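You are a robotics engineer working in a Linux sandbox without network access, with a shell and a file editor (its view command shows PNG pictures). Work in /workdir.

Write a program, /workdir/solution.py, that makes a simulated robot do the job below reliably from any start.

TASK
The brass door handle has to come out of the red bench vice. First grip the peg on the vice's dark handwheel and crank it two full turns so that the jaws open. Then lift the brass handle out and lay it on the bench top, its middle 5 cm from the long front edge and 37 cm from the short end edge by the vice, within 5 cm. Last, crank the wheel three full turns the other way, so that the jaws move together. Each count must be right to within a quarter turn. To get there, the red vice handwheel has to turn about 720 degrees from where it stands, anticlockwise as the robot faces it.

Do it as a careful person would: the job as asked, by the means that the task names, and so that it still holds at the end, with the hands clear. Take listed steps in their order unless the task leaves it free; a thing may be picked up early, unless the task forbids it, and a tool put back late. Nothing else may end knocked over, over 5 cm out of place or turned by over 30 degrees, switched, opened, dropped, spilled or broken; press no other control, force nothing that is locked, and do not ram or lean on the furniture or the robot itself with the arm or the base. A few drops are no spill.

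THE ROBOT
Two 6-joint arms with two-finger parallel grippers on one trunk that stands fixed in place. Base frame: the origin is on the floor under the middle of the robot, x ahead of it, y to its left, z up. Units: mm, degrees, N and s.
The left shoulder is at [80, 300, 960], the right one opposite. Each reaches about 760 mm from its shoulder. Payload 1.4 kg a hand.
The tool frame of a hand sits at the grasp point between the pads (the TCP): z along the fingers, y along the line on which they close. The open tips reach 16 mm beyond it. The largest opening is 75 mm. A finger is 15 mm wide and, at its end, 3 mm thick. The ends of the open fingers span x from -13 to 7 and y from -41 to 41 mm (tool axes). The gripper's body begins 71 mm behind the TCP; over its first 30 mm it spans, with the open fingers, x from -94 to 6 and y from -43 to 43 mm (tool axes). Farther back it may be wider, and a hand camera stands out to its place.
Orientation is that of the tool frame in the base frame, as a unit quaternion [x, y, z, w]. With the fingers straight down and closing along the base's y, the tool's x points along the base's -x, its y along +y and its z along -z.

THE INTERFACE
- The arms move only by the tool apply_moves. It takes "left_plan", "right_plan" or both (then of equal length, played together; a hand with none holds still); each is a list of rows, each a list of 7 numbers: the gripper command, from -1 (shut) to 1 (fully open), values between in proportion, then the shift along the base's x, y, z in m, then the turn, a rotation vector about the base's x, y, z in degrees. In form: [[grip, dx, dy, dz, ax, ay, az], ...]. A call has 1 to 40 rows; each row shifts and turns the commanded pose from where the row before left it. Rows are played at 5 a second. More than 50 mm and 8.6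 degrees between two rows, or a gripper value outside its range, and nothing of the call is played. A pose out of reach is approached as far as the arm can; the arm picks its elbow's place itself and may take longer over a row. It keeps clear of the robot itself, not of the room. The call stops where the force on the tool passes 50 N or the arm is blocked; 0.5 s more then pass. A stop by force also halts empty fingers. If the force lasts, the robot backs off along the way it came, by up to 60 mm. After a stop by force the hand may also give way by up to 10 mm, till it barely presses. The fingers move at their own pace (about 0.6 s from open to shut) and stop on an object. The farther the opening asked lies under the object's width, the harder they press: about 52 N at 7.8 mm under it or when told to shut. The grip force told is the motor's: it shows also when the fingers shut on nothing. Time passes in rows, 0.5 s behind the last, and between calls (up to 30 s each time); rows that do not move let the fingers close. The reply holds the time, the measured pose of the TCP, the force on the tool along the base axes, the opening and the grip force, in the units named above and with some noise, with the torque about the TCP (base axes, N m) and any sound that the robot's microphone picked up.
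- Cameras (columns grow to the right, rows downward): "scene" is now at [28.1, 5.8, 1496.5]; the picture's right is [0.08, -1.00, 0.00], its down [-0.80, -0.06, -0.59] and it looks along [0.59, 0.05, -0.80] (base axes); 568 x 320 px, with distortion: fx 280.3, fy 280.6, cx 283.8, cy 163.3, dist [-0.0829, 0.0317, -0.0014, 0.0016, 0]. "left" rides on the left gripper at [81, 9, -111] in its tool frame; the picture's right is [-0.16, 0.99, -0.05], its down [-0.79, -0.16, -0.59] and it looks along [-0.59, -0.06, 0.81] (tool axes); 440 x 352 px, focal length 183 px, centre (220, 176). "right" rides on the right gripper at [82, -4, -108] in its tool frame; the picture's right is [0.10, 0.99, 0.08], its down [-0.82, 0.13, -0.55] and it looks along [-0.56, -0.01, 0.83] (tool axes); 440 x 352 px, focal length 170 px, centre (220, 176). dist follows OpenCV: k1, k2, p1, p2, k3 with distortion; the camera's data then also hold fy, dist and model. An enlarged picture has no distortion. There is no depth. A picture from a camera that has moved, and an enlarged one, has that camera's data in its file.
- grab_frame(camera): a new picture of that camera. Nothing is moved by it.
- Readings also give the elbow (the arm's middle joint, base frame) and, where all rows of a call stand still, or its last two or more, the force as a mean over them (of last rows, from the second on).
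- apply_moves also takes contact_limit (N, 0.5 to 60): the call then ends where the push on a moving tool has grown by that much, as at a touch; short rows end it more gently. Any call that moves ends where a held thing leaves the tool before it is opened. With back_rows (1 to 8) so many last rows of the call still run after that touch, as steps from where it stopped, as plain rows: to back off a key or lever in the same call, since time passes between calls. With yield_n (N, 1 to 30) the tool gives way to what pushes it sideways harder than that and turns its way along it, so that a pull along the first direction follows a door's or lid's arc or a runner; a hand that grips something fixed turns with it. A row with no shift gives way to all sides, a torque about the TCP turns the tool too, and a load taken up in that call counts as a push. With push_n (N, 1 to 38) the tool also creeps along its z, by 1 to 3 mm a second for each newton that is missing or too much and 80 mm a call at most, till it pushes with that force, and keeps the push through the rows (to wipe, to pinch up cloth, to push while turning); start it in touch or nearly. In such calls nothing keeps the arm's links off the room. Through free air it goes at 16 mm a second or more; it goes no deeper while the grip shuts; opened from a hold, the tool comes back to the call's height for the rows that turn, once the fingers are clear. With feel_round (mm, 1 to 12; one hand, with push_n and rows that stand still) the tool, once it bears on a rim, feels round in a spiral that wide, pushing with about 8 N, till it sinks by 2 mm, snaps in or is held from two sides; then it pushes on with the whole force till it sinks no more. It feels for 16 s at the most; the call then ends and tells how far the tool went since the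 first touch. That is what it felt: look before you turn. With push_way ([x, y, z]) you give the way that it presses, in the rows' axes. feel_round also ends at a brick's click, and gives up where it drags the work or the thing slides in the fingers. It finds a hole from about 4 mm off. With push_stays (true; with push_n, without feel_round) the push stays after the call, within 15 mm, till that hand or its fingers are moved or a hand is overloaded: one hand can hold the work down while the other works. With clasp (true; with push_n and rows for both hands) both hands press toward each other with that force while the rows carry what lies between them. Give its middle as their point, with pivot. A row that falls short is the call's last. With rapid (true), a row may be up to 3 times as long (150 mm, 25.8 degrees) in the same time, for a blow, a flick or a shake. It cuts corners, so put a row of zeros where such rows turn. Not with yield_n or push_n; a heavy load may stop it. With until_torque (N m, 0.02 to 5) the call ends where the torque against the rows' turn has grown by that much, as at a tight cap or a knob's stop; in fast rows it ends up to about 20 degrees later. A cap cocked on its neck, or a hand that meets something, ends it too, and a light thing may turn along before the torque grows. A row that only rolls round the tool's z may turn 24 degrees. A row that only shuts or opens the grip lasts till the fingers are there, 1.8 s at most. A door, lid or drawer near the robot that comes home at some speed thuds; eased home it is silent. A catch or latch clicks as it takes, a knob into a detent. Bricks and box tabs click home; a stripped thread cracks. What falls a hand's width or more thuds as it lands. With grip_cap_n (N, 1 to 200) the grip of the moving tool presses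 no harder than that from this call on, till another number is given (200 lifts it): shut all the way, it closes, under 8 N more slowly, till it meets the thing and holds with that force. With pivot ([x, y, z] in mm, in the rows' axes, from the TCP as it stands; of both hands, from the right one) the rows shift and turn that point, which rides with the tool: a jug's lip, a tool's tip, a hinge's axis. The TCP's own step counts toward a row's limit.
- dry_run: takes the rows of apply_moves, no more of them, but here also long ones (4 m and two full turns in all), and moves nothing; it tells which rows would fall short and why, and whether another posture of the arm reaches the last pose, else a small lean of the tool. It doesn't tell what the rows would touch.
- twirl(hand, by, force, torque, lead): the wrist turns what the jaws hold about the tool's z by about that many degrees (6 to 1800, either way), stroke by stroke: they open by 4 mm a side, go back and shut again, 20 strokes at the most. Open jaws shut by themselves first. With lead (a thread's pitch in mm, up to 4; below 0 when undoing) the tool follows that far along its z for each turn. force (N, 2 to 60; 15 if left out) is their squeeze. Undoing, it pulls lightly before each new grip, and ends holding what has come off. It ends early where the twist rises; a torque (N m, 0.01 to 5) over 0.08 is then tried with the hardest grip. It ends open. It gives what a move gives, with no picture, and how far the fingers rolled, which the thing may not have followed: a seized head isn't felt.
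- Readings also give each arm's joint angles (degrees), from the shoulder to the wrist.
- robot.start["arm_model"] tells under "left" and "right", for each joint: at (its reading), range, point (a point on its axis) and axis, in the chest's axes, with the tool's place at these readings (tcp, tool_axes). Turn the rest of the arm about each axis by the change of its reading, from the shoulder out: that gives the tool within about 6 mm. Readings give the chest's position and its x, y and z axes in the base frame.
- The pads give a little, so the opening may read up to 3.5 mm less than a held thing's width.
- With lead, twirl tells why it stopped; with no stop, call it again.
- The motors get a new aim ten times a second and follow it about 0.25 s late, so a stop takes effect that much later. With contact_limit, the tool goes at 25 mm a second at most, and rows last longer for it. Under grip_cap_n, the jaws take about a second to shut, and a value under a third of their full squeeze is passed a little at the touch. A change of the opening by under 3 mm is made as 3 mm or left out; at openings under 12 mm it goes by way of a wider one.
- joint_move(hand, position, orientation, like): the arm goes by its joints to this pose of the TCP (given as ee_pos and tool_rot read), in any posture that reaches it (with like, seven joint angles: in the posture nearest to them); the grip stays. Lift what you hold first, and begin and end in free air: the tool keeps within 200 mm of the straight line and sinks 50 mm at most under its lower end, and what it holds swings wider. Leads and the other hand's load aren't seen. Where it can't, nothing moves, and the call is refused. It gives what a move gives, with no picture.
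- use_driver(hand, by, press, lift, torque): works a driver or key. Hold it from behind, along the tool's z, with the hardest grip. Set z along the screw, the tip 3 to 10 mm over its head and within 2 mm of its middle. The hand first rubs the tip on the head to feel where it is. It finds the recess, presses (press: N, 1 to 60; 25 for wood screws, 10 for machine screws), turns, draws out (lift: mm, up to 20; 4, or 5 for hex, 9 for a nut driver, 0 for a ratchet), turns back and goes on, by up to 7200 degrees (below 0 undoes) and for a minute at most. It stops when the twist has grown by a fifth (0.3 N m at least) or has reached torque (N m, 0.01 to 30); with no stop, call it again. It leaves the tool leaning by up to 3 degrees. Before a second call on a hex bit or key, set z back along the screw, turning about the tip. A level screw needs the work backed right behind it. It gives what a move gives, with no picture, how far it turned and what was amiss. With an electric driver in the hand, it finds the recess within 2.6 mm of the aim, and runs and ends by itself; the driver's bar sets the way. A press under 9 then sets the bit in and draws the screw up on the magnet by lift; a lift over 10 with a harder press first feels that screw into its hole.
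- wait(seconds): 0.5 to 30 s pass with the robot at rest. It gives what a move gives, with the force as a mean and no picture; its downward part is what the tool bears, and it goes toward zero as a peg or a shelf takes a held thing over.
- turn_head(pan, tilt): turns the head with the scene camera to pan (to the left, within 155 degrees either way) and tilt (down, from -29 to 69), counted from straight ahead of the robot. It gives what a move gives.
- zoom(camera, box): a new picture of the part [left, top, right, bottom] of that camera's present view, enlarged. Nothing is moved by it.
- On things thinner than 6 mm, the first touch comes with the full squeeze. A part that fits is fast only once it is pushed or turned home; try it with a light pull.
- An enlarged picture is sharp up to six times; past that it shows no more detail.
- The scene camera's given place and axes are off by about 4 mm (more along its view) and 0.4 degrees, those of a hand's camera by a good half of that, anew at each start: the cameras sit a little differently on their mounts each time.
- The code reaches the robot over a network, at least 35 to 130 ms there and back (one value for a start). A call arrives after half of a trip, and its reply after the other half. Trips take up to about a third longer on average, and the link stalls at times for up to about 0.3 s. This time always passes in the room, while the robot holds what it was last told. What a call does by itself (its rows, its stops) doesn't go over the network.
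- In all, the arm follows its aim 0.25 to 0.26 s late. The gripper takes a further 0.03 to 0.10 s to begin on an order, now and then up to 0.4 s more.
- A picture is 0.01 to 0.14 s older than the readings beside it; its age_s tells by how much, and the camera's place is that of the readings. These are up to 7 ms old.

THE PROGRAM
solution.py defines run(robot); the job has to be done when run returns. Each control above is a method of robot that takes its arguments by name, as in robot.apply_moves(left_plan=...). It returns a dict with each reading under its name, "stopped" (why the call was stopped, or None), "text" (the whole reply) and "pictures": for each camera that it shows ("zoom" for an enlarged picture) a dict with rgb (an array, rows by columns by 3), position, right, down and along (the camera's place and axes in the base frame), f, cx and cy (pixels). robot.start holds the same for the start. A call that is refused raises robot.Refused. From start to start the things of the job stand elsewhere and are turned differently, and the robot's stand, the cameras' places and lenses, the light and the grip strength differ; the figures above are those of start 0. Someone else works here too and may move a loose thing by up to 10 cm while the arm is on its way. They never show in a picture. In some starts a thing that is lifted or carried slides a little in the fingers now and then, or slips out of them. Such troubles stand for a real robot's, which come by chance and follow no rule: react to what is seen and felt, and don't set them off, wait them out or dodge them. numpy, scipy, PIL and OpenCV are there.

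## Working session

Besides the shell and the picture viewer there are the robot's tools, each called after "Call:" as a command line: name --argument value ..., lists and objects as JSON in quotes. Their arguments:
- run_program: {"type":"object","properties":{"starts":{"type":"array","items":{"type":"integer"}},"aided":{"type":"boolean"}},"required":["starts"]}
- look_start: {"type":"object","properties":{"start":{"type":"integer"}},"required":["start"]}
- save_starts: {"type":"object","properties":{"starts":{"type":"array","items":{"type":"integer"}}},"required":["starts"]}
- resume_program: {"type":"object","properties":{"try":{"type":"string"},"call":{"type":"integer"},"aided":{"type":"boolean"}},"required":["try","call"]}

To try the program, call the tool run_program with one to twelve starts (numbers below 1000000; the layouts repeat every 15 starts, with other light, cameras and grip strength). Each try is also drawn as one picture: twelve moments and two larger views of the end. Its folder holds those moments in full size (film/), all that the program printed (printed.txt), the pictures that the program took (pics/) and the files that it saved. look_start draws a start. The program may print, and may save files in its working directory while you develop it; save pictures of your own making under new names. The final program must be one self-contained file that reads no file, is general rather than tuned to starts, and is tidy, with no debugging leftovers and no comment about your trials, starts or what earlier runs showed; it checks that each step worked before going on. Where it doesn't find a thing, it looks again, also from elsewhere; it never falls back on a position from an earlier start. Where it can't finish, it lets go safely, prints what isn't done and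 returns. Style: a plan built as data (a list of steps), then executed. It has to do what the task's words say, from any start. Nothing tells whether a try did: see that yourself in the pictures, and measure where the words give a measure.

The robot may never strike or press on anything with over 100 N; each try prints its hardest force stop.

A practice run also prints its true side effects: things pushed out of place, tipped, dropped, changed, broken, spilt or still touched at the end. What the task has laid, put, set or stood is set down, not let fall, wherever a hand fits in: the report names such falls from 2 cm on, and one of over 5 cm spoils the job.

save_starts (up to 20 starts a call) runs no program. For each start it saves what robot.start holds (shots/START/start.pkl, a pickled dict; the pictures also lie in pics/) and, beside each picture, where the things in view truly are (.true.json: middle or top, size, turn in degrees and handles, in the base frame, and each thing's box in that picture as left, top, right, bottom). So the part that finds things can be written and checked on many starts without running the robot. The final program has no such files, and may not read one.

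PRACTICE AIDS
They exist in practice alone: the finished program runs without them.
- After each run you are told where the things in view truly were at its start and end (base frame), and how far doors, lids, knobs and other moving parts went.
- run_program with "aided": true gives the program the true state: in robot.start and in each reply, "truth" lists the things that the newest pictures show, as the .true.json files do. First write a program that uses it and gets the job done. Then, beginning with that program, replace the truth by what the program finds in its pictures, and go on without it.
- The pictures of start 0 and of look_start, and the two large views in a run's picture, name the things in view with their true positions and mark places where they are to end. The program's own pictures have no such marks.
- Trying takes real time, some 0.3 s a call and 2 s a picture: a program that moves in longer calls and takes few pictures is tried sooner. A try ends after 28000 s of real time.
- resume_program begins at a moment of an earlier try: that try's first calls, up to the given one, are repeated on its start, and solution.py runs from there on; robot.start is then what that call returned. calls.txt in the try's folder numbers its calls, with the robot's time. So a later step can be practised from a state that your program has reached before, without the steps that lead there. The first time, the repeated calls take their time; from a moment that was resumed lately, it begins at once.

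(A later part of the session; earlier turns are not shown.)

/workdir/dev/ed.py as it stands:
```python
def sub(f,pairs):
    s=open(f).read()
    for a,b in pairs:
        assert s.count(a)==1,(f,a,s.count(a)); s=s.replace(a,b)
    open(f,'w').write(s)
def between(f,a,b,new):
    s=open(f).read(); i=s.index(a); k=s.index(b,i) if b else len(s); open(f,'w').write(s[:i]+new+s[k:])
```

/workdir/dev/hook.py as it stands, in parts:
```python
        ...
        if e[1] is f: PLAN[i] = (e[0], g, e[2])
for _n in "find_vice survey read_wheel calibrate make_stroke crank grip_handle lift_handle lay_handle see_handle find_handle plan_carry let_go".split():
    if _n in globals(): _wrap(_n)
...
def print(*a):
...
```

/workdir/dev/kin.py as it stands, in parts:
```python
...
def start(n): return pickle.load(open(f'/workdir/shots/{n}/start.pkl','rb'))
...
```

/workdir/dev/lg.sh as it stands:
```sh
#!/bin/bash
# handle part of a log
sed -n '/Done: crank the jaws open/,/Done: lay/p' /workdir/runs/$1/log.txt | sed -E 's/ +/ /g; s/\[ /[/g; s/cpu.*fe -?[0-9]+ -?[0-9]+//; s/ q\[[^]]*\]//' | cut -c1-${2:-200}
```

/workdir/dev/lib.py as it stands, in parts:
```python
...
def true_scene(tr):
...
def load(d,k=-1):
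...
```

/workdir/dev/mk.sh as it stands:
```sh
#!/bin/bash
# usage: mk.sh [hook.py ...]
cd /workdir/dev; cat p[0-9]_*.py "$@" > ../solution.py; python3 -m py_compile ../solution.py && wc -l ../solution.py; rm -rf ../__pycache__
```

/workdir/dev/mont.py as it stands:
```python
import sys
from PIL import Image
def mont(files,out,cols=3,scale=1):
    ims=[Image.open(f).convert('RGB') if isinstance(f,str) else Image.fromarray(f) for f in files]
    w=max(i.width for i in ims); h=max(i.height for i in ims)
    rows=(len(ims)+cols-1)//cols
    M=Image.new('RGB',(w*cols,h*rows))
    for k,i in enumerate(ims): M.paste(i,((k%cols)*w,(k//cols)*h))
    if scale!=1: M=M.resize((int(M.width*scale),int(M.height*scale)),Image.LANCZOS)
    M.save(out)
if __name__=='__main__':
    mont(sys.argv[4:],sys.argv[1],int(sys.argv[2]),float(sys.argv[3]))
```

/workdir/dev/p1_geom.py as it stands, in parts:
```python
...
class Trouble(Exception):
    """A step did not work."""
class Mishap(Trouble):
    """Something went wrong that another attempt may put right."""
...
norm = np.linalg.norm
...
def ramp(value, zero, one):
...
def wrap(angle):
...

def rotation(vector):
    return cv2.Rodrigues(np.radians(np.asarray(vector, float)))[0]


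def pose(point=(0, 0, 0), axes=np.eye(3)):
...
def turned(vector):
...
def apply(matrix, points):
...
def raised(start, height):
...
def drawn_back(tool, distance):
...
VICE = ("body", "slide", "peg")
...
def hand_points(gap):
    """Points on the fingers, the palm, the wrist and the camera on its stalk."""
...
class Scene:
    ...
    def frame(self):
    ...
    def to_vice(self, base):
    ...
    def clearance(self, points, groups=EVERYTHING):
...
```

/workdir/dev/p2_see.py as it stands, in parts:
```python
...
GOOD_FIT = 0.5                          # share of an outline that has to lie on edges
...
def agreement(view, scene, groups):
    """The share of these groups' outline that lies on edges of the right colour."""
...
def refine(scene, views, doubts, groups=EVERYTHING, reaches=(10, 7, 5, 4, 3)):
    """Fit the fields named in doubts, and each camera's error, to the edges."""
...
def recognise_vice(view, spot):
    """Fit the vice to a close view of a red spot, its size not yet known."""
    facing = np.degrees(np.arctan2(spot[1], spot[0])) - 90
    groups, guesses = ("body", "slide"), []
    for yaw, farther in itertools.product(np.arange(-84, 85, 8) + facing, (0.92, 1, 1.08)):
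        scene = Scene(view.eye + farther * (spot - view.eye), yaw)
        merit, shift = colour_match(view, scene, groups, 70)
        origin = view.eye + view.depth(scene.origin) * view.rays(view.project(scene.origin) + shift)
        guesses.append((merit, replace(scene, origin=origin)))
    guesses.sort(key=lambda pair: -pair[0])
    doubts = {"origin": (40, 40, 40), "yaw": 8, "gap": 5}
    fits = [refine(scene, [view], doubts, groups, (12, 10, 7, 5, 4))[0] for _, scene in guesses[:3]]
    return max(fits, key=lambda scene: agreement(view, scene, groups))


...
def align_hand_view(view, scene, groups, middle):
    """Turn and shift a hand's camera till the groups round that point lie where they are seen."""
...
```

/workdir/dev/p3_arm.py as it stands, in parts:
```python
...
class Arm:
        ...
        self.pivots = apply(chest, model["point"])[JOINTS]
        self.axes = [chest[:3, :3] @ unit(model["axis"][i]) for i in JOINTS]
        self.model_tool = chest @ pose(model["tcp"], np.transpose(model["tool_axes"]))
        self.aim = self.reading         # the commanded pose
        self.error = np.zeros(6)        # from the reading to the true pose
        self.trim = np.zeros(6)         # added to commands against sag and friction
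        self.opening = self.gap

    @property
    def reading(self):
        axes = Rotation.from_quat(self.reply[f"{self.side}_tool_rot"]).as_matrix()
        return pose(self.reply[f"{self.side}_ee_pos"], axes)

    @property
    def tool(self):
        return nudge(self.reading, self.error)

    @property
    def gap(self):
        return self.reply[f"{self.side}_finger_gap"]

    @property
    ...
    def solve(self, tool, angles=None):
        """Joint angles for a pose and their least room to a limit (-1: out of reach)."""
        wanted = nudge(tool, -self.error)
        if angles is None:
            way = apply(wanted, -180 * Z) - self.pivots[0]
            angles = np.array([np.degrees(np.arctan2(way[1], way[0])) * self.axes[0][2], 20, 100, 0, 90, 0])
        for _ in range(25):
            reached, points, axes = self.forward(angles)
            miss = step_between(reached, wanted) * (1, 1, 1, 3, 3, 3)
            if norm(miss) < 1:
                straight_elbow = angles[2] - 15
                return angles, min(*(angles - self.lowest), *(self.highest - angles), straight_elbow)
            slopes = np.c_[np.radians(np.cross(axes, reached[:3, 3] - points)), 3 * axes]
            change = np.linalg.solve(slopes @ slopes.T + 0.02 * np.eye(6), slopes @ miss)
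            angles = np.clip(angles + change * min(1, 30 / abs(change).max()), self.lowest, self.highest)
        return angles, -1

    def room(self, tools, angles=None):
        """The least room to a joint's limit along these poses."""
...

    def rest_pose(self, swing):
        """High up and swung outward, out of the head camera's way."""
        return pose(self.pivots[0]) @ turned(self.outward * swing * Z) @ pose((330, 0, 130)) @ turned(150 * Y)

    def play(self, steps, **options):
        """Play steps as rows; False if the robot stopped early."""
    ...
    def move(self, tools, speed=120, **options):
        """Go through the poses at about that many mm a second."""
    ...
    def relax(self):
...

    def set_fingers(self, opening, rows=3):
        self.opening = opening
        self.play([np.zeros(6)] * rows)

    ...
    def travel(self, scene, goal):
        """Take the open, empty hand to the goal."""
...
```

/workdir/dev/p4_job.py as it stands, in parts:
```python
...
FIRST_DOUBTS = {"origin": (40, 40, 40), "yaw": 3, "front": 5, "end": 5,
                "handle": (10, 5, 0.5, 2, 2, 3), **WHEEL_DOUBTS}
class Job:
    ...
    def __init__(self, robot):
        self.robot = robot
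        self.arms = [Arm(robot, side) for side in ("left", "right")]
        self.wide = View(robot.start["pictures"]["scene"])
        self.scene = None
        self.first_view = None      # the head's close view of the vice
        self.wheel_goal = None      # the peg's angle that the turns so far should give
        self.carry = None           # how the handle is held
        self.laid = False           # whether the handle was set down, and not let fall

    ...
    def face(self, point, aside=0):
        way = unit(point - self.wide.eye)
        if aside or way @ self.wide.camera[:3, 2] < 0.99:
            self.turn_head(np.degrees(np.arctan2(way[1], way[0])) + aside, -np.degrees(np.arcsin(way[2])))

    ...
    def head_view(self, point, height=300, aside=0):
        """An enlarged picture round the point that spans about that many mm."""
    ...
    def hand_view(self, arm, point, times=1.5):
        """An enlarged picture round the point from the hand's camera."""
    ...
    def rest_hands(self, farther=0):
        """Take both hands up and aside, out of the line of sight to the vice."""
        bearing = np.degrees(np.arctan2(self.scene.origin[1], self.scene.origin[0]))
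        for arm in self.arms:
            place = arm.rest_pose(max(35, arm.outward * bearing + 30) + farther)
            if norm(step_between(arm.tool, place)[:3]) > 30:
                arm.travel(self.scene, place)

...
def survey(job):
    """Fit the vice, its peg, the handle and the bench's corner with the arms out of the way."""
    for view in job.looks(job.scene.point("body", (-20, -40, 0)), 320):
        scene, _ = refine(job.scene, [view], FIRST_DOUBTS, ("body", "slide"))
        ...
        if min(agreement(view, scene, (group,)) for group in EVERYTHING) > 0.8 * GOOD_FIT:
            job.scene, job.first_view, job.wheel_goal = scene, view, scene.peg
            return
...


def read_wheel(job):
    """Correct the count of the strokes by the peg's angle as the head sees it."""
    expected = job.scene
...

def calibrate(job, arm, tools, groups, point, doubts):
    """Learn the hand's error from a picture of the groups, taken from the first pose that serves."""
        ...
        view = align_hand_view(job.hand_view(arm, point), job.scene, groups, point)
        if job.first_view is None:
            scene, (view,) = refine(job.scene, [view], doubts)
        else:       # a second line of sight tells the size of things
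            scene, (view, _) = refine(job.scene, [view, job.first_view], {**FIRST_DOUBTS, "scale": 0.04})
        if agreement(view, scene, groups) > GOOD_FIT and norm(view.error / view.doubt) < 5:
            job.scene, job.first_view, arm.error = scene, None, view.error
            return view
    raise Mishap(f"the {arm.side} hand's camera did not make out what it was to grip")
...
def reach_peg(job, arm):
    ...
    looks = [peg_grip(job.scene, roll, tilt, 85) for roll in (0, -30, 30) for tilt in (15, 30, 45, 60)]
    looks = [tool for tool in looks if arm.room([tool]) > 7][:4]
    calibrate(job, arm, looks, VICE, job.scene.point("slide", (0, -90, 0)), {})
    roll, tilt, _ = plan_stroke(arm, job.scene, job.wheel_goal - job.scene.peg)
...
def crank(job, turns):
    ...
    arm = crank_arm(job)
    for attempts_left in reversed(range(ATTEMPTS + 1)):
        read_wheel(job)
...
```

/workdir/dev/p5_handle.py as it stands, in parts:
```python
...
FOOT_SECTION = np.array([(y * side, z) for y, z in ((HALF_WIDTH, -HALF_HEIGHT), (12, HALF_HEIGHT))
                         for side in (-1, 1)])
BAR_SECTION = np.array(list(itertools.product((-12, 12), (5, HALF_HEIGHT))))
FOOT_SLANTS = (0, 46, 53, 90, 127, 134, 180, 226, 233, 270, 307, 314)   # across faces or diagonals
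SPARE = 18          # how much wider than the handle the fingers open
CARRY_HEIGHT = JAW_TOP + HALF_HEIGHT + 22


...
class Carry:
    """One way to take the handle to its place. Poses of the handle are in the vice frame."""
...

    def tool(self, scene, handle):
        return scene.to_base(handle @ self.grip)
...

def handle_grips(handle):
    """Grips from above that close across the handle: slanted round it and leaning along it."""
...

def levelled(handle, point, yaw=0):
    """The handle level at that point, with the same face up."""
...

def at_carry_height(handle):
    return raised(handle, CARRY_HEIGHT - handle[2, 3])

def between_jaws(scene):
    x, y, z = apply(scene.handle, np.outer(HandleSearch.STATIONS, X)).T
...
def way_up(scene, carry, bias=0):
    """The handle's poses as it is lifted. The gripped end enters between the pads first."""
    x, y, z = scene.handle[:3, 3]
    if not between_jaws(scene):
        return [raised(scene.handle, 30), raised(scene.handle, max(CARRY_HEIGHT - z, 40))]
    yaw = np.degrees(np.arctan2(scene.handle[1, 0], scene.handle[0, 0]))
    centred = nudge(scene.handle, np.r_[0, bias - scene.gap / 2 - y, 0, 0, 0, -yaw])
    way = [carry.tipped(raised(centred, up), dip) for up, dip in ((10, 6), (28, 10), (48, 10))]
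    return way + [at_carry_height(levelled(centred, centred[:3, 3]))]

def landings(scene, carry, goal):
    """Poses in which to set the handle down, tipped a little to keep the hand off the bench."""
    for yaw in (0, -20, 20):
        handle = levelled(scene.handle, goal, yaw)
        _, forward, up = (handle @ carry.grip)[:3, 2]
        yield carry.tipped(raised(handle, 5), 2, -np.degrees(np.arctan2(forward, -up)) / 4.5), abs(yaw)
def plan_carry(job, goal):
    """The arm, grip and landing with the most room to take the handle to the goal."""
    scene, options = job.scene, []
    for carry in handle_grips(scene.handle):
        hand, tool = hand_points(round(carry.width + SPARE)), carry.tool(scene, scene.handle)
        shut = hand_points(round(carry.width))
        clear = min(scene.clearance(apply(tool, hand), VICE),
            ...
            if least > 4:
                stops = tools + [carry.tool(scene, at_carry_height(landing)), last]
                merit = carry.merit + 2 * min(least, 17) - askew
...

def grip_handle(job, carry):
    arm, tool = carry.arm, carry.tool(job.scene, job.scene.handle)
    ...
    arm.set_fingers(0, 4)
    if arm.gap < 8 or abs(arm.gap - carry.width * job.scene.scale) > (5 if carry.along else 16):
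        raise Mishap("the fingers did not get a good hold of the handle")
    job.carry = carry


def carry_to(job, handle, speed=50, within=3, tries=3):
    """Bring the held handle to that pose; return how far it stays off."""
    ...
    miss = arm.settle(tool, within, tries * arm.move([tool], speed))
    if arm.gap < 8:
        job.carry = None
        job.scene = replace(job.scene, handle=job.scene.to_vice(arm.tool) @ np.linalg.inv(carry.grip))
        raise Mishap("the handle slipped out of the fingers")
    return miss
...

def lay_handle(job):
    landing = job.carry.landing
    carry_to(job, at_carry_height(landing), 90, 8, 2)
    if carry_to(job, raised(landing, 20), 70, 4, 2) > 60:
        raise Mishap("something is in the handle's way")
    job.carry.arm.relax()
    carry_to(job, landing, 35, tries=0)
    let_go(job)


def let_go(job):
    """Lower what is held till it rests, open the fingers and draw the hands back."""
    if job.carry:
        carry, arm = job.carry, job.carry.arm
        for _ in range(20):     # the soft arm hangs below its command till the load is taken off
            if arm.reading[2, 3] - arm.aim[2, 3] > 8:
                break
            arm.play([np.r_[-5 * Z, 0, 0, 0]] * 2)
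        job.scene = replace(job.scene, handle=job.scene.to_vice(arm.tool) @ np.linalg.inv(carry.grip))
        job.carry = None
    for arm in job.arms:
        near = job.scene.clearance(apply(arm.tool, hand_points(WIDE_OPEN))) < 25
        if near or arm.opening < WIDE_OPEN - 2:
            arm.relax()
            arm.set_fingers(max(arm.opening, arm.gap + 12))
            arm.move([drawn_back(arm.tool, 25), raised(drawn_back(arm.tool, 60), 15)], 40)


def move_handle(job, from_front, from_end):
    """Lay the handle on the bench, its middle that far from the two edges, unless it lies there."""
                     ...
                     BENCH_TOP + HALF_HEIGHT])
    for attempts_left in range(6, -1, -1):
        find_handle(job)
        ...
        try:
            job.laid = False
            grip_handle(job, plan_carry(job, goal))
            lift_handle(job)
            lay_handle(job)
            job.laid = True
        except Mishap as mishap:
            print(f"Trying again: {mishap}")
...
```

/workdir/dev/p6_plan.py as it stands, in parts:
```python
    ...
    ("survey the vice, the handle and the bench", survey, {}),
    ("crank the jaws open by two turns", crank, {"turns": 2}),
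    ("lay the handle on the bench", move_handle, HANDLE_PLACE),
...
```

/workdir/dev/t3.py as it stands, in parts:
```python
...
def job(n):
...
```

```bash
cd /workdir/dev && python3 - <<'EOF'
from ed import *
sub('p4_job.py',[
('''        self.first_view = None      # the head's close view of the vice
''',''),
('''        bearing = np.degrees(np.arctan2(self.scene.origin[1], self.scene.origin[0]))
        for arm in self.arms:
            place = arm.rest_pose(max(35, arm.outward * bearing + 30) + farther)
''','''        for arm in self.arms:
            place = arm.rest_pose(max(35, arm.outward * bearing(self.scene.origin) + 30) + farther)
'''),
('np.degrees(np.arctan2(way[1], way[0])) + aside','bearing(way) + aside'),
('job.scene, job.first_view, job.wheel_goal = scene, view, scene.peg','job.scene, job.wheel_goal = scene, scene.peg'),
('''def read_wheel(job):''','''def overview(job, arm, point):
    """The vice as the hand's camera sees it from well above the bench, or None."""
    facing = pose(point, rotation(bearing(point - arm.pivots[0]) * Z))
    tools = [drawn_back(facing @ turned(pitch * Y), distance)
             for distance in (260, 340, 420, 500) for pitch in (130, 145, 115)]
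    job.rest_hands()
    for tool in arm.within_reach(tools)[:3]:
        arm.travel(job.scene, tool)
        view = job.hand_view(arm, point, norm(tool[:3, 3] - point) / 150)
        view = align_hand_view(view, job.scene, VICE, point)
        if agreement(view, job.scene, VICE) > GOOD_FIT:
            return view
    return None


def measure(job):
    """Learn the size of things, and so their distance, from the hands' lines of sight."""
    point = job.scene.point("body", (0, -30, 0))
    views = [job.head_view(point, 320), *(overview(job, arm, point) for arm in job.arms)]
    views = [view for view in views if view is not None]
    if len(views) < 2:
        raise Trouble("neither hand's camera made out the vice")
    job.scene, _ = refine(job.scene, views, {**FIRST_DOUBTS, "scale": 0.04}, reaches=(6, 5, 4, 3))


def read_wheel(job):'''),
('''        if job.first_view is None:
            scene, (view,) = refine(job.scene, [view], doubts)
        else:       # a second line of sight tells the size of things
            scene, (view, _) = refine(job.scene, [view, job.first_view], {**FIRST_DOUBTS, "scale": 0.04})
        if agreement(view, scene, groups) > GOOD_FIT and norm(view.error / view.doubt) < 5:
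            job.scene, job.first_view, arm.error = scene, None, view.error
''','''        scene, (view,) = refine(job.scene, [view], doubts)
        if agreement(view, scene, groups) > GOOD_FIT and norm(view.error / view.doubt) < 7:
            job.scene, arm.error = scene, view.error
'''),
('''    looks = [tool for tool in looks if arm.room([tool]) > 7][:4]
    calibrate(job, arm, looks, VICE''','''    calibrate(job, arm, arm.within_reach(looks)[:4], VICE'''),
])
sub('p3_arm.py',[('''    def rest_pose(self''','''    def within_reach(self, tools):
        return [tool for tool in tools if self.room([tool]) > 7]

    def rest_pose(self'''),
('''            way = apply(wanted, -180 * Z) - self.pivots[0]
            angles = np.array([np.degrees(np.arctan2(way[1], way[0])) * self.axes[0][2], 20, 100, 0, 90, 0])
''','''            wrist = apply(wanted, -180 * Z) - self.pivots[0]
            angles = np.array([bearing(wrist) * self.axes[0][2], 20, 100, 0, 90, 0])
''')])
sub('p1_geom.py',[('''def rotation(vector):''','''def bearing(vector):
    return np.degrees(np.arctan2(vector[1], vector[0]))


def rotation(vector):''')])
sub('p2_see.py',[('np.degrees(np.arctan2(spot[1], spot[0])) - 90','bearing(spot) - 90')])
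sub('p5_handle.py',[('''    yaw = np.degrees(np.arctan2(scene.handle[1, 0], scene.handle[0, 0]))
''','''    yaw = bearing(scene.handle[:, 0])
''')])
sub('p6_plan.py',[('''    ("crank the jaws open by''','''    ("measure their size and distance", measure, {}),
    ("crank the jaws open by''')])
sub('hook.py',[('"find_vice survey ','"find_vice survey overview measure ')])
EOF
cat t11.py
```

```text
from t3 import *
goal=np.array([200,-34,-43.])
def desc(c):
    z=c.grip[:3,2]; return f"{c.arm.side[0]} al{c.along} sl{np.degrees(np.arctan2(z[1],-z[2])):.0f} le{-np.degrees(np.arcsin(z[0])):.0f} fl{-np.sign(c.grip[0,0]):.0f} m{c.merit:.0f}"
if __name__=='__main__':
  for n in range(15):
    j=job(n); t=time.time(); print(n,desc(plan_carry(j,goal)),round(time.time()-t,1))
  rng=np.random.default_rng(0)
  for n in (0,5,3,12,14):
    j=job(n); o=[]
    H=[pose((50,-17,-7))@turned(22*Y),pose((0,-33,29))@turned(90*X),pose((0,-21,32))@turned(180*X)]
    for k in range(8):
        roll=90*(k%4); H.append(pose((rng.uniform(180,260),rng.uniform(-50,40),-43 if roll%180==0 else -46))@turned(rng.uniform(-50,50)*Z)@turned(roll*X))
    for h in H:
        j.scene=replace(j.scene,handle=h); t=time.time()
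        try: o.append(desc(plan_carry(j,goal))+f' {time.time()-t:.0f}s')
        except Trouble: o.append('FAIL')
    print(n,' | '.join(o))
```

```bash
cd /workdir/dev && python3 - <<'EOF'
from ed import *
between('p5_handle.py','def lay_handle(job):','    for arm in job.arms:\n        near','''def lay_handle(job):
    carry = job.carry
    for handle, speed, within in ((at_carry_height(carry.landing), 90, 8), (raised(carry.landing, 20), 70, 4)):
        if carry_to(job, handle, speed, within, 2) > 60:
            raise Mishap("something is in the handle's way")
        if abs(carry.arm.gap - carry.width) > 5:
            raise Mishap("the handle has turned in the fingers")
    carry.arm.relax()
    carry_to(job, carry.landing, 35, tries=0)
    let_go(job)


def set_down(job):
    """Lower the handle till it rests. If it hangs by one end, draw it along so that it comes to lie."""
    arm = job.carry.arm
    for _ in range(30):
        held_up = arm.reading[2, 3] - arm.aim[2, 3]     # the soft arm sags till its load is borne
        borne, low = held_up > 8, job.scene.clearance([arm.tool[:3, 3]], FIXTURES) < 45
        if borne and low or held_up > 60 or arm.gap < EMPTY:
            break
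        arm.play([np.r_[8 * borne * job.scene.frame[:3, 0] - 5 * Z, 0, 0, 0]] * 2)
    end_carry(job)


def let_go(job):
    """Set down what is held, open the fingers and draw the hands back."""
    if job.carry:
        set_down(job)
''')
sub('p5_handle.py',[
('''    if arm.gap < 8:
        job.carry = None
        job.scene = replace(job.scene, handle=job.scene.to_vice(arm.tool) @ np.linalg.inv(carry.grip))
''','''    if arm.gap < EMPTY:
        end_carry(job)
'''),
('''def carry_to(job,''','''def end_carry(job):
    """Note where the handle left the hand."""
    handle = job.scene.to_vice(job.carry.arm.tool) @ np.linalg.inv(job.carry.grip)
    job.scene, job.carry = replace(job.scene, handle=handle), None


def carry_to(job,'''),
('if arm.gap < 8 or abs','if arm.gap < EMPTY or abs'),
('    job.carry = carry\n','    job.carry = replace(carry, width=arm.gap)\n'),
('CARRY_HEIGHT = JAW','EMPTY = 8           # fingers that are closer than this hold nothing\nCARRY_HEIGHT = JAW'),
('range(6, -1, -1)','reversed(range(ATTEMPTS + 1))'),
])
EOF
cat t3.py | head -30; cat > t15.py <<'EOF'
from t11 import *
rng=np.random.default_rng(int(sys.argv[2]) if len(sys.argv)>2 else 0)
for n in eval(sys.argv[1]):
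    j=job(n); o=[]
    for k in range(16):
        roll=90*(k%4); x,y,yaw=rng.uniform(180,380),rng.uniform(-40,100),rng.uniform(-90,90)
        y=max(y,-70+80*abs(np.sin(np.radians(yaw))))
        j.scene=replace(j.scene,handle=pose((x,y,-43 if roll%180==0 else -46))@turned(yaw*Z)@turned(roll*X)); t=time.time()
        try: plan_carry(j,goal); o.append(f'ok{time.time()-t:.0f}')
        except Trouble: o.append(f'F({x:.0f},{y:.0f},{yaw:.0f},{roll}){time.time()-t:.0f}')
    print(n,' '.join(o),flush=True)
EOF
(timeout 560 python3 t15.py "(0,5,14)" > a.txt 2>&1 &  timeout 560 python3 t15.py "(3,12,2)" > b.txt 2>&1; wait); cat a.txt b.txt
```

```text
from lib import *
import json
def job(n):
    r=R(); r.start=pickle.load(open(f'/workdir/shots/{n}/start.pkl','rb')); j=Job(r)
    s=true_scene(json.load(open(f'/workdir/shots/{n}/pics/000_scene.true.json'))['things'])
    j.scene=replace(s.cranked(720),handle=pose((0,-33,10))); return j
def about(h,along,v): return pose(apply(h,along*X))@turned(v)@pose(-apply(h,along*X))@h
if __name__=='__main__':
  NS=(0,5,10,1,2,3,4,7,8,12,14)
  J=[job(n) for n in NS]; s=J[0].scene; goal=resting_place(s,50,370)
  print(NS)
  for along,flip in ((80,-1),(80,1)):
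   for slant in (0,45,53):
    for lean in range(-20,76,5):
        c=Carry(None,*handle_grip(along,slant,lean,flip)); hand=hand_points(c.width+16); shut=hand_points(c.width)
        mid=pose((0,-21,10)); way=[about(raised(mid,h),along,-p*Y) for h,p in ((10,6),(28,10),(46,10),(95,0))]
        g=about(raised(goal,6),along,-2*Y-(12 if slant else 0)*X)
        t0,t1=c.tool(s,s.handle),c.tool(s,g); nf=2*len(finger_points(1,1))
        cl=np.array([min(s.clearance(apply(drawn_back(t0,d),hand),VICE+('bench',)) for d in (0,20,40,70)),min(s.clearance(apply(c.tool(s,h),shut),VICE) for h in way),s.clearance(apply(t1,shut[shut[:,2]<-30]),('bench',)),s.clearance(apply(t1,shut),('bench',))])
        if cl[:3].min()<2: continue
        o=[]
        for j in J:
            tools=[c.tool(j.scene,h) for h in (s.handle,*way,lifted(goal),g)]
            rr=[(a.room([drawn_back(tools[0],70),*tools]),a.side[0]) for a in j.arms]; m=max(rr); o.append('%s%2d'%(m[1],m[0]) if m[0]>0 else ' - ')
        if set(o)!={' - '}: print(along,flip,slant,lean,cl.round(),*o)
0 ok10 F(183,74,74,90)6 F(301,62,8,180)4 F(367,74,-90,270)6 ok7 F(215,81,7,90)5 F(240,19,-85,180)4 F(205,54,26,270)5 F(303,14,89,0)10 F(376,56,27,90)6 F(318,14,-66,180)4 F(324,34,-34,270)6 F(277,85,78,0)10 F(252,40,-32,90)6 F(299,7,-20,180)3 F(358,-8,22,270)6
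5 F(197,77,52,0)9 F(228,83,-79,90)6 F(247,-19,-9,180)3 F(339,9,-81,270)6 ok8 F(296,2,31,90)6 F(220,92,-24,180)4 F(201,48,77,270)6 F(268,94,-0,0)10 F(265,47,89,90)6 F(370,24,46,180)4 F(279,34,51,270)6 ok8 F(366,-17,41,90)7 F(365,96,-87,180)4 F(353,97,82,270)6
14 ok4 ok3 ok2 ok5 ok3 ok4 ok3 ok3 ok6 ok3 ok3 ok2 ok3 ok3 ok2 ok3
3 ok3 ok6 ok2 ok2 ok5 ok2 ok1 ok3 F(303,14,89,0)10 ok4 ok2 ok2 F(277,85,78,0)11 ok2 ok1 ok3
12 ok4 ok2 ok1 ok2 ok3 ok3 ok1 F(201,48,77,270)6 ok3 F(265,47,89,90)6 F(370,24,46,180)4 ok4 ok4 ok4 ok1 F(353,97,82,270)6
2 ok7 ok2 ok1 F(288,22,78,270)6 ok3 ok4 F(332,32,77,180)4 ok3 F(249,20,84,0)10 ok2 ok1 ok2 ok3 ok3 ok1 ok2
```

```bash
cd /workdir/dev && cat > t16.py <<'EOF'
from t11 import *
j=job(0); a=j.arms[1]; print(a.pivots[:2],a.lowest,a.highest)
for n in (0,5,10):
  j=job(n); a=j.arms[1]
  for x in (200,300):
    o=[]
    for y in (-34,0,30,60,90):
      p=j.scene.point('body',(x,y,-45)); f=pose(p,rotation(bearing(p-a.pivots[0])*Z)); r=[]
      for roll in (0,90):
        ok=[t for t in range(0,91,5) if a.room([f@turned((180-t)*Y)@turned(roll*Z)])>4]
        r.append(min(ok,default=-1))
      o.append(f'y{y}:{r}')
    print(n,x,*o)
EOF
python3 t16.py
```

```text
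[[  59.9 -299.9  919. ]
 [  79.9 -300.   959.9]] [-148.  -88.    2.  -88.    2. -118.] [173. 118. 175.  88. 178. 118.]
0 200 y-34:[40, 30] y0:[50, 40] y30:[55, 45] y60:[65, 55] y90:[75, 70]
0 300 y-34:[40, 30] y0:[45, 35] y30:[55, 45] y60:[60, 50] y90:[70, 60]
5 200 y-34:[40, 30] y0:[45, 35] y30:[50, 45] y60:[60, 50] y90:[70, 60]
5 300 y-34:[30, 20] y0:[35, 25] y30:[45, 35] y60:[50, 40] y90:[60, 50]
10 200 y-34:[40, 30] y0:[45, 35] y30:[55, 45] y60:[60, 50] y90:[70, 60]
10 300 y-34:[35, 25] y0:[40, 30] y30:[50, 40] y60:[55, 45] y90:[65, 55]
```

```bash
cd /workdir/dev && python3 - <<'EOF'
from ed import *
between('p5_handle.py','def handle_grips(handle):','def levelled','''def handle_grips():
    """Grips across a foot, across the bar and on a foot's flanks; slanted round the handle, leaning along it."""
    def axes(slant, lean):
        return rotation(slant * X) @ rotation((180 + lean) * Y)

    def either_way(along, height, axes, depth, width, merit):
        for roll in (0, 180):
            yield Carry(along, pose((along, 0, height), axes) @ turned(roll * Z) @ pose((3, 0, depth - 16)),
                        width, merit)

    for along, slant, lean in itertools.product((-FOOT_AT, FOOT_AT), FOOT_SLANTS, range(-60, 61, 5)):
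        yield from either_way(along, 0, axes(slant, lean), 12, np.ptp(FOOT_SECTION @ axes(slant, 0)[1:, 1]),
                              (0 if slant % 90 else -8) - abs(lean) / 10)
    for along, slant, lean, depth in itertools.product((-45, 0, 45), range(0, 360, 15), range(-45, 46, 15), (12, 4)):
        yield from either_way(along, BAR_AT, axes(slant, lean), depth, np.ptp(BAR_SECTION @ axes(slant, 0)[1:, 1]),
                              12 + depth - abs(along) - (abs(wrap(4 * slant)) + abs(lean)) / 10)
    for along, slant in itertools.product((-FOOT_AT, FOOT_AT), range(90, 271, 10)):
        yield from either_way(along, -9, axes(slant, 0) @ rotation(90 * Z), 8, 20, -30)


''')
between('p5_handle.py','def at_carry_height(handle):','def between_jaws','''def at_carry_height(scene, handle):
    """The pose raised over the jaws, or just off the bench if the handle is past the vice already."""
    ground = JAW_TOP if scene.handle[0, 3] < 120 else BENCH_TOP + 10
    return raised(handle, ground + HALF_HEIGHT + 22 - handle[2, 3])


''')
sub('p5_handle.py',[
('CARRY_HEIGHT = JAW_TOP + HALF_HEIGHT + 22\n',''),
('return [raised(scene.handle, 30), raised(scene.handle, max(CARRY_HEIGHT - z, 40))]','return [raised(scene.handle, 20), at_carry_height(scene, scene.handle)]'),
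('    x, y, z = scene.handle[:3, 3]\n    if not between','    if not between'),
('''    yaw = bearing(scene.handle[:, 0])
''','''    y, yaw = scene.handle[1, 3], bearing(scene.handle[:, 0])
'''),
('at_carry_height(levelled','at_carry_height(scene, levelled'),
('at_carry_height(landing)','at_carry_height(scene, landing)'),
('at_carry_height(carry.landing)','at_carry_height(job.scene, carry.landing)'),
('''    for yaw in (0, -20, 20):
        handle = levelled(scene.handle, goal, yaw)
''','''    askew = bearing(scene.handle[:, 0])
    for yaw in (0, -20, 20) if abs(askew) < 20 else np.linspace(0, askew, 4):
        handle = levelled(scene.handle, goal + 20 * ramp(abs(yaw), 20, 45) * Y, yaw)
'''),
('''    for carry in handle_grips(scene.handle):
        hand, tool = hand_points(round(carry.width + SPARE)), carry.tool(scene, scene.handle)
''','''    for carry in handle_grips():
        hand, tool = hand_points(round(carry.width + SPARE)), carry.tool(scene, scene.handle)
        if tool[2, 2] > -0.3:
            continue
'''),
])
sub('t15.py',[('rng.uniform(180,380),rng.uniform(-40,100),rng.uniform(-90,90)','rng.uniform(170,320),rng.uniform(-45,50),rng.uniform(-70,70)')])
EOF
(timeout 560 python3 t15.py "(0,14)" > a.txt 2>&1 &  timeout 560 python3 t15.py "(5,3,12)" 1 > b.txt 2>&1; wait); cat a.txt b.txt
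```

```text
0 ok7 ok14 ok3 ok9 ok7 F(196,37,6,90)11 ok6 ok7 ok10 F(317,20,21,90)16 ok4 ok9 ok10 ok7 ok3 ok7
14 ok5 ok4 ok2 ok4 ok6 ok4 ok2 ok4 ok5 ok4 ok3 ok4 ok6 ok4 ok2 ok4
5 ok7 ok5 ok4 ok5 ok7 ok5 ok4 ok7 ok6 ok14 ok3 ok7 ok5 ok9 ok5 ok8
3 ok5 ok4 ok3 ok3 ok5 ok4 ok3 ok3 ok6 ok5 ok3 ok4 ok6 ok3 ok2 ok3
12 ok4 ok3 ok3 ok4 ok6 ok4 ok2 ok3 ok6 ok3 ok2 ok3 ok6 ok4 ok3 ok4
```

```bash
cd /workdir/dev && python3 - <<'EOF'
from ed import *
between('p5_handle.py','def lay_handle(job):','def let_go','''def lay_handle(job):
    carry = job.carry
    carry_to(job, at_carry_height(job.scene, carry.landing), 90, 8, 2)
    if not carry.has_turned:
        carry_to(job, raised(carry.landing, 20), 70, 4, 2)
    if not carry.has_turned:
        carry.arm.relax()
        carry_to(job, carry.landing, 35, tries=0)
    let_go(job)


def set_down(job):
    """Lower the handle till it rests. If it hangs by one end, lay it over away from the vice."""
    arm, away = job.carry.arm, job.scene.frame[:3, 0]
    arm.lower()
    height = job.scene.clearance([arm.tool[:3, 3]], FIXTURES) - HALF_HEIGHT
    if height > 30 and arm.gap > EMPTY:
        arc = [np.sin(angle) * away + (np.cos(angle) - 1) * Z for angle in np.radians((30, 60, 90))]
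        arm.relax()
        arm.move([pose(height * shift) @ arm.tool for shift in arc], 40)
    job.laid = arm.gap > EMPTY
    end_carry(job)


''')
sub('p5_handle.py',[
('''    def tool(self, scene, handle):''','''    @property
    def has_turned(self):
        """Whether the fingers' gap tells that the handle has turned between them."""
        return abs(self.arm.gap - self.width) > 5

    def tool(self, scene, handle):'''),
('''    if arm.gap < EMPTY or abs(arm.gap - carry.width * job.scene.scale) > (5 if carry.along else 16):
''','''    leeway = 5 if abs(carry.along) == FOOT_AT else 16       # the bar may turn to lie flat on the pads
    if arm.gap < EMPTY or abs(arm.gap - carry.width * job.scene.scale) > leeway:
'''),
('''            job.laid = False
            grip_handle''','''            grip_handle'''),
('''            job.laid = True
''',''),
('''    job.carry = replace(carry, width=arm.gap)
''','''    job.carry, job.laid = replace(carry, width=arm.gap), False
'''),
])
sub('p3_arm.py',[('''    def set_fingers(self''','''    def lower(self):
        """Go down till something bears the load, so that the soft arm stops following."""
        for _ in range(25):
            if self.reading[2, 3] - self.aim[2, 3] > 8 or not self.play([np.r_[-5 * Z, 0, 0, 0]] * 2):
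                break

    def set_fingers(self''')])
EOF
./mk.sh hook.py; cat > sm.py <<'EOF'
"""summary of runs: goal distance, scale etc."""
from lib import *
import os,re
for d in sorted(os.listdir('/workdir/runs')):
    if not d.startswith(tuple(sys.argv[1:])): continue
    j,LOG,PICS=load(d); ts=true_scene(j.robot.start['truth'])
    h=[t for p in PICS for t in (p[2] or []) if t['name']=='brass door handle'][-1]
    p=ts.to_vice(pose(h['centre']))[:3,3]; txt=open(f'/workdir/runs/{d}/log.txt').read()
    errs=[round(float(norm(max((a[0][:3] for a in l[2]),key=norm)))) for l in LOG if l[0]=='calibrate']
    F=max(norm([float(v) for v in m.split()]) for m in re.findall(r'F\[([^\]]*)\]',txt))
    print(d,f's {j.scene.scale:.3f}/{ts.scale:.3f} do',j.scene.origin-ts.origin,'err',errs,'end',(p[:2]*ts.scale-(np.array([-170,-84])*ts.scale+(370,50))).round(),'tilt',h['tilt'],f'F{F:.0f}','grips',txt.count('<grip_handle>'),'strokes',txt.count('<make_stroke>'),'stops',txt.count('STOP'))
EOF
python3 sm.py 014 015 | sed -E 's/ +/ /g'
```

```text
1411 ../solution.py
014_start1 s 1.017/1.000 do [ 6.4 3. -3.8] err [9, 9, 9] end [-1. 15.] tilt 0 F13 grips 1 strokes 10 stops 0
014_start2 s 0.991/1.000 do [-1.2 1. -4.8] err [5, 15, 15] end [-1. 14.] tilt 0 F13 grips 1 strokes 10 stops 1
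014_start3 s 1.036/1.020 do [11. 1.2 -6.6] err [6, 11, 11] end [ 1. 27.] tilt 101 F19 grips 1 strokes 10 stops 0
015_start10 s 0.997/1.020 do [-0.5 0.2 3.5] err [3, 16, 16] end [ 7. -1.] tilt 0 F17 grips 1 strokes 12 stops 0
015_start11 s 0.989/1.000 do [-1.8 -0.3 0.5] err [5, 14, 14] end [-1. 5.] tilt 0 F14 grips 1 strokes 10 stops 0
015_start13 s 0.998/1.000 do [ 7.3 -3. -6.2] err [8, 12, 12, 12] end [ 8. -1.] tilt 180 F17 grips 2 strokes 10 stops 2
015_start19 s 1.014/1.020 do [-1. -5.8 -1.5] err [4, 13, 13] end [4. 3.] tilt 0 F17 grips 1 strokes 10 stops 2
015_start27 s 0.982/1.000 do [-7.4 -0.9 4.9] err [5, 9, 10, 10] end [-7. 17.] tilt 90 F25 grips 2 strokes 10 stops 1
015_start30 s 0.998/1.000 do [ 1.2 -8.2 5.2] err [2, 14, 14] end [ 3. 11.] tilt 0 F25 grips 1 strokes 11 stops 1
015_start6 s 0.984/1.000 do [-12. -5.6 8.6] err [6, 18, 18] end [2. 7.] tilt 0 F13 grips 1 strokes 10 stops 0
015_start7 s 0.984/1.000 do [-5.9 0.4 7.2] err [6, 6, 6] end [6. 2.] tilt 0 F15 grips 1 strokes 10 stops 0
015_start8 s 1.021/1.020 do [ 8.3 2.3 -1. ] err [10, 10, 11] end [-3. 11.] tilt 90 F15 grips 1 strokes 10 stops 0
015_start9 s 1.046/1.020 do [ 25.5 -6.5 -17.9] err [4] end [-197. 3.] tilt 0 F10 grips 6 strokes 5 stops 0
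```

Call:
run_program --starts '[9,27,29]' --aided true

```text
start 9: the program ran to its end; ended at 269 s after 129 calls; force stops 0; side effects: none; picture: runs/018_start9/film.png
truly, at the start (base frame, mm): red vice handwheel middle [612.0, 22.0, 958.0], turned to 1740.0 degrees (shut 0.0, open 3600.0); brass door handle middle [696.0, -50.0, 966.0], turned 47.0 degrees; main bench top [315.0, -997.0, 894.0], turned -133.0 degrees; spanners drawer middle [646.0, -225.0, 756.0], slid to 0.0 (shut 0.0, open 347.0); screwdrivers drawer middle [285.0, -607.0, 756.0], slid to 0.0 (shut 0.0, open 347.0); skate wheel middle [607.0, -541.0, 906.0], turned 14.0 degrees; second skate wheel bearing middle [607.0, -541.0, 922.0], slid to 0.0 (shut 0.0, open 7.0); skate wheel middle [689.0, -466.0, 906.0], turned 92.0 degrees; skate wheel bearing middle [689.0, -466.0, 922.0], slid to 0.0 (shut 0.0, open 7.0); red vice jaw middle [688.0, -43.0, 973.0], slid to 29.6 (shut 0.0, open 61.0)
truly, at the end (base frame, mm): red vice handwheel middle [617.0, 18.0, 959.0], turned to 1391.6 degrees (shut 0.0, open 3600.0); brass door handle middle [554.0, -190.0, 912.0], turned 50.0 degrees; main bench top [315.0, -997.0, 894.0], turned -133.0 degrees; second skate wheel bearing middle [607.0, -541.0, 922.0], slid to 0.0 (shut 0.0, open 7.0); skate wheel middle [607.0, -541.0, 906.0], turned 14.0 degrees; screwdrivers drawer middle [285.0, -607.0, 756.0], slid to 0.0 (shut 0.0, open 347.0); large bicycle sprocket middle [503.0, -753.0, 902.0], turned 47.0 degrees; small bicycle sprocket middle [425.0, -806.0, 902.0], turned 47.0 degrees; skate wheel bearing middle [689.0, -466.0, 922.0], slid to 0.0 (shut 0.0, open 7.0); skate wheel middle [689.0, -466.0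, 906.0], turned 92.0 degrees; rechargeable cell middle [275.0, -882.0, 905.0], turned -133.0 degrees
truly, parts that move: red vice handwheel turns from 0 (shut) to 3600 (open) degrees: 1740 at the start, 1391.6 to 2446.8 on the way, 1391.6 at the end; spanners drawer slides from 0 (shut) to 347 (open) mm: 0 at the start, 0 to 0 on the way, 0 at the end; screwdrivers drawer slides from 0 (shut) to 347 (open) mm: 0 at the start, 0 to 0 on the way, 0 at the end; second skate wheel bearing slides from 0 (shut) to 7 (open) mm: 0 at the start, 0 to 0 on the way, 0 at the end; skate wheel bearing slides from 0 (shut) to 7 (open) mm: 0 at the start, 0 to 0 on the way, 0 at the end; red vice jaw slides from 0 (shut) to 61 (open) mm: 29.6 at the start, 23.7 to 41.6 on the way, 23.7 at the end

start 27: the program ran to its end; ended at 255 s after 115 calls; force stops 0; side effects: none; picture: runs/018_start27/film.png
truly, at the start (base frame, mm): red vice handwheel middle [609.0, -79.0, 939.0], turned to 1740.0 degrees (shut 0.0, open 3600.0); brass door handle middle [680.0, -160.0, 946.0], turned 38.0 degrees; main bench top [178.0, -1025.0, 876.0], turned -142.0 degrees; spanners drawer middle [608.0, -323.0, 741.0], slid to 0.0 (shut 0.0, open 340.0); screwdrivers drawer middle [204.0, -643.0, 741.0], slid to 0.0 (shut 0.0, open 340.0); red vice jaw middle [674.0, -153.0, 953.0], slid to 29.0 (shut 0.0, open 60.0); skate wheel middle [608.0, -572.0, 888.0], turned 5.0 degrees; skate wheel bearing middle [608.0, -572.0, 903.0], slid to 0.0 (shut 0.0, open 7.0)
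truly, at the end (base frame, mm): red vice handwheel middle [613.0, -84.0, 939.0], turned to 1382.8 degrees (shut 0.0, open 3600.0); brass door handle middle [532.0, -293.0, 891.0], turned 40.0 degrees; main bench top [178.0, -1025.0, 876.0], turned -142.0 degrees; second skate wheel bearing middle [521.0, -624.0, 903.0], slid to 0.0 (shut 0.0, open 7.0); skate wheel middle [521.0, -624.0, 888.0], turned 108.0 degrees; screwdrivers drawer middle [204.0, -643.0, 741.0], slid to 0.0 (shut 0.0, open 340.0); skate wheel bearing middle [608.0, -572.0, 903.0], slid to 0.0 (shut 0.0, open 7.0); skate wheel middle [608.0, -572.0, 888.0], turned 5.0 degrees; large bicycle sprocket middle [394.0, -815.0, 883.0], turned 38.0 degrees; small bicycle sprocket middle [311.0, -855.0, 883.0], turned 38.0 degrees
truly, parts that move: red vice handwheel turns from 0 (shut) to 3600 (open) degrees: 1740 at the start, 1382.8 to 2454.4 on the way, 1382.8 at the end; spanners drawer slides from 0 (shut) to 340 (open) mm: 0 at the start, 0 to 0 on the way, 0 at the end; screwdrivers drawer slides from 0 (shut) to 340 (open) mm: 0 at the start, 0 to 0 on the way, 0 at the end; red vice jaw slides from 0 (shut) to 60 (open) mm: 29 at the start, 23 to 40.9 on the way, 23 at the end; skate wheel bearing slides from 0 (shut) to 7 (open) mm: 0 at the start, 0 to 0 on the way, 0 at the end; second skate wheel bearing slides from 0 (shut) to 7 (open) mm: 0 at the start, 0 to 0 on the way, 0 at the end

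start 29: the program ran to its end; ended at 318 s after 159 calls; force stops 0; side effects: none; picture: runs/018_start29/film.png
truly, at the start (base frame, mm): red vice handwheel middle [377.0, 510.0, 934.0], turned to 1740.0 degrees (shut 0.0, open 3600.0); brass door handle middle [484.0, 513.0, 941.0], turned 88.0 degrees; main bench top [828.0, -426.0, 871.0], turned -91.0 degrees; red vice jaw middle [474.0, 513.0, 948.0], slid to 29.0 (shut 0.0, open 60.0); oak batten middle [715.0, 380.0, 906.0], turned -60.0 degrees; screwdrivers drawer middle [550.0, -162.0, 736.0], slid to 0.0 (shut 0.0, open 340.0); spanners drawer middle [563.0, 353.0, 736.0], slid to 0.0 (shut 0.0, open 340.0); skate wheel bearing middle [754.0, 194.0, 898.0], slid to 0.0 (shut 0.0, open 7.0); skate wheel middle [754.0, 194.0, 883.0], turned 101.0 degrees; rechargeable cell middle [721.0, -438.0, 882.0], turned -91.0 degrees; cell tray middle [738.0, -404.0, 878.0], turned -91.0 degrees
truly, at the end (base frame, mm): red vice handwheel middle [382.0, 511.0, 935.0], turned to 1392.0 degrees (shut 0.0, open 3600.0); brass door handle middle [467.0, 316.0, 888.0], turned 92.0 degrees; main bench top [828.0, -426.0, 871.0], turned -91.0 degrees; red vice jaw middle [480.0, 513.0, 948.0], slid to 23.2 (shut 0.0, open 60.0); tapes drawer middle [538.0, -677.0, 736.0], slid to 0.0 (shut 0.0, open 340.0); rechargeable cell middle [721.0, -438.0, 882.0], turned -91.0 degrees; cell tester slide middle [719.0, -613.0, 910.0], slid to -0.0 (shut 0.0, open 9.0); screwdriver bit middle [671.0, -762.0, 1081.0], turned to -0.0 degrees (shut 0.0, open 360.0); rechargeable cell middle [723.0, -368.0, 882.0], turned -91.0 degrees
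truly, parts that move: red vice handwheel turns from 0 (shut) to 3600 (open) degrees: 1740 at the start, 1392 to 2462.1 on the way, 1392 at the end; red vice jaw slides from 0 (shut) to 60 (open) mm: 29 at the start, 23.2 to 41 on the way, 23.2 at the end; screwdrivers drawer slides from 0 (shut) to 340 (open) mm: 0 at the start, 0 to 0 on the way, 0 at the end; spanners drawer slides from 0 (shut) to 340 (open) mm: 0 at the start, 0 to 0 on the way, 0 at the end; skate wheel bearing slides from 0 (shut) to 7 (open) mm: 0 at the start, 0 to 0 on the way, 0 at the end; tapes drawer slides from 0 (shut) to 340 (open) mm: 0 at the start, 0 to 0 on the way, 0 at the end; cell tester slide slides from 0 (shut) to 9 (open) mm: -0 at the start, -0 to -0 on the way, -0 at the end; screwdriver bit turns from 0 (shut) to 360 (open) degrees: -0 at the start, -0 to -0 on the way, -0 at the end
```

```bash
cd /workdir/dev; python3 sm.py 018 | sed -E 's/ +/ /g'; cd ..; grep -h -A1 '<overview>' runs/018_*/log.txt | grep err | sed -E 's/ +/ /g'; dev/lg.sh 018_start27 120 | sed -n '/<lift_handle>/,$p' | sed -E 's/ M\[[^]]*\]//' | head -30; grep -E 'make_stroke|read_wheel' runs/018_start29/log.txt | sed -E 's/.*<([a-z_]+)>.* peg (-?[0-9]+).*/\1 \2/' | tr '\n' ' '; python3 dev/mont.py dev/o.png 3 0.9 runs/018_start9/fit0[23].png runs/018_start27/fit02.png runs/018_start27/fit03.png runs/018_start29/fit0[23].png
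```

```text
018_start27 s 0.981/1.000 do [-6.1 -0.2 5.5] err [4, 8, 8] end [-2. 24.] tilt 101 F20 grips 1 strokes 10 stops 0
018_start29 s 0.983/1.000 do [-5.6 -2.1 6.1] err [15, 17, 16] end [-3. -0.] tilt 0 F31 grips 1 strokes 18 stops 0
018_start9 s 1.018/1.020 do [ 7.9 -1.7 -2.7] err [22, 23, 23] end [2. 8.] tilt 0 F12 grips 1 strokes 11 stops 0
 err [ 4.4 1.2 -12.3 0.8 2.5 -2.5] agree [0.95, 0.78, 0.83, 0.74, 0.98]
 err [-5.5 -7.3 -8.5 -2.3 0.1 0.6] agree [0.79, 0.67, 0.83, 0.0, 0.94]
 err [ 3.2 -3.4 -19.1 -3.5 3.4 2.2] agree [0.99, 0.71, 0.89, 0.76, 0.93]
 err [-2. -1.3 -9.1 -0.3 1. -2.8] agree [0.98, 0.84, 0.62, 0.0, 1.0]
 err [-10.7 -16.3 23.7 -3.1 -4.8 0.3] agree [0.95, 0.86, 0.62, 0.57, 0.96]
 err [-7.4 -7.5 -9.1 0.8 3.4 -1.7] agree [0.77, 0.85, 0.89, 0.0, 0.89]
<lift_handle>  h[0.8 -33.2 10.1 0.1 -0.1 0.2] hb[666.3 -152.1 951.4] 
 #65 r t134 n12 p[440.9 -330.1 1060.5] lag[7.1 -0.6 23.7 -0.1 -4.9 0.6] F[5.3 0.4 0.2] gap 41.8 
 #66 r t135 n1 p[438.3 -330.6 1052.5] lag[9. -0.1 21.7 -0.1 -4.6 0.6] F[2.4 -0.9 1.2] gap 41.8 
 #67 r t137 n9 p[434.5 -329.5 933.7] lag[12.8 -1.2 17.1 -0.1 -4.8 0.5] F[-0.2 -0.4 0. ] gap 41.8 
 #68 r t138 n1 p[438. -330.1 925.3] lag[13.6 -1. 18.2 -0.3 -4.9 0.4] F[-1.2 -0.8 2.1] gap 41.8 
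 #69 r t140 n6 p[440.3 -330.7 911.7] lag[-0.4 0.6 -6.7 0.4 0.3 0.4] F[-5.3 0. 6.8] gap 41.8 
 #70 r t140 n2 p[446.4 -331.3 911.1] lag[-6.5 1.2 -16.1 0.5 2.5 0.4] F[-5.7 0.8 9.1] gap 41.8 
 #71 r t142 n3 p[449.3 -333.8 914.7] lag[-9.4 3.7 -19.7 1. 3.7 0.7] F[-6. -0.5 8.1] gap 53.9 
 #72 r t145 n11 p[399.7 -338.5 962.7] lag[-0.4 -0.5 -0.2 -0.1 0.1 0.3] F[3.1 0.9 -0.5] gap 53.9 
<let_go>  h[204.8 -27.7 -32. -8.3 -0.3 -0.1] hb[512.3 -280.2 910.1] 
<lay_handle>  h[204.8 -27.7 -32. -8.3 -0.3 -0.1] hb[512.3 -280.2 910.1] 
 #73 r t148 n12 p[293.8 -527.2 1046.6] lag[1.7 -3.7 2.4 0.2 0. -0.5] F[-3.8 4.7 -5.8] gap 74.8 
<find_handle>  h[200.6 -10.2 -46. -89.9 -1.3 1.4] hb[526.2 -291.2 896.4] 
 err [0.8 -0.1 0. 0. -0.1 0.1] agree [0.97, 0.58, 0.82, 1.0, 0.87]
Done: lay the handle on the bench
read_wheel 31 make_stroke 120 make_stroke 244 make_stroke 368 make_stroke 461 make_stroke 556 make_stroke 652 make_stroke 749 read_wheel 753 read_wheel 753 make_stroke 661 make_stroke 519 make_stroke 425 make_stroke 330 make_stroke 201 make_stroke 96 make_stroke -12 make_stroke -117 make_stroke -223 make_stroke -276 make_stroke -328 read_wheel -317 
```

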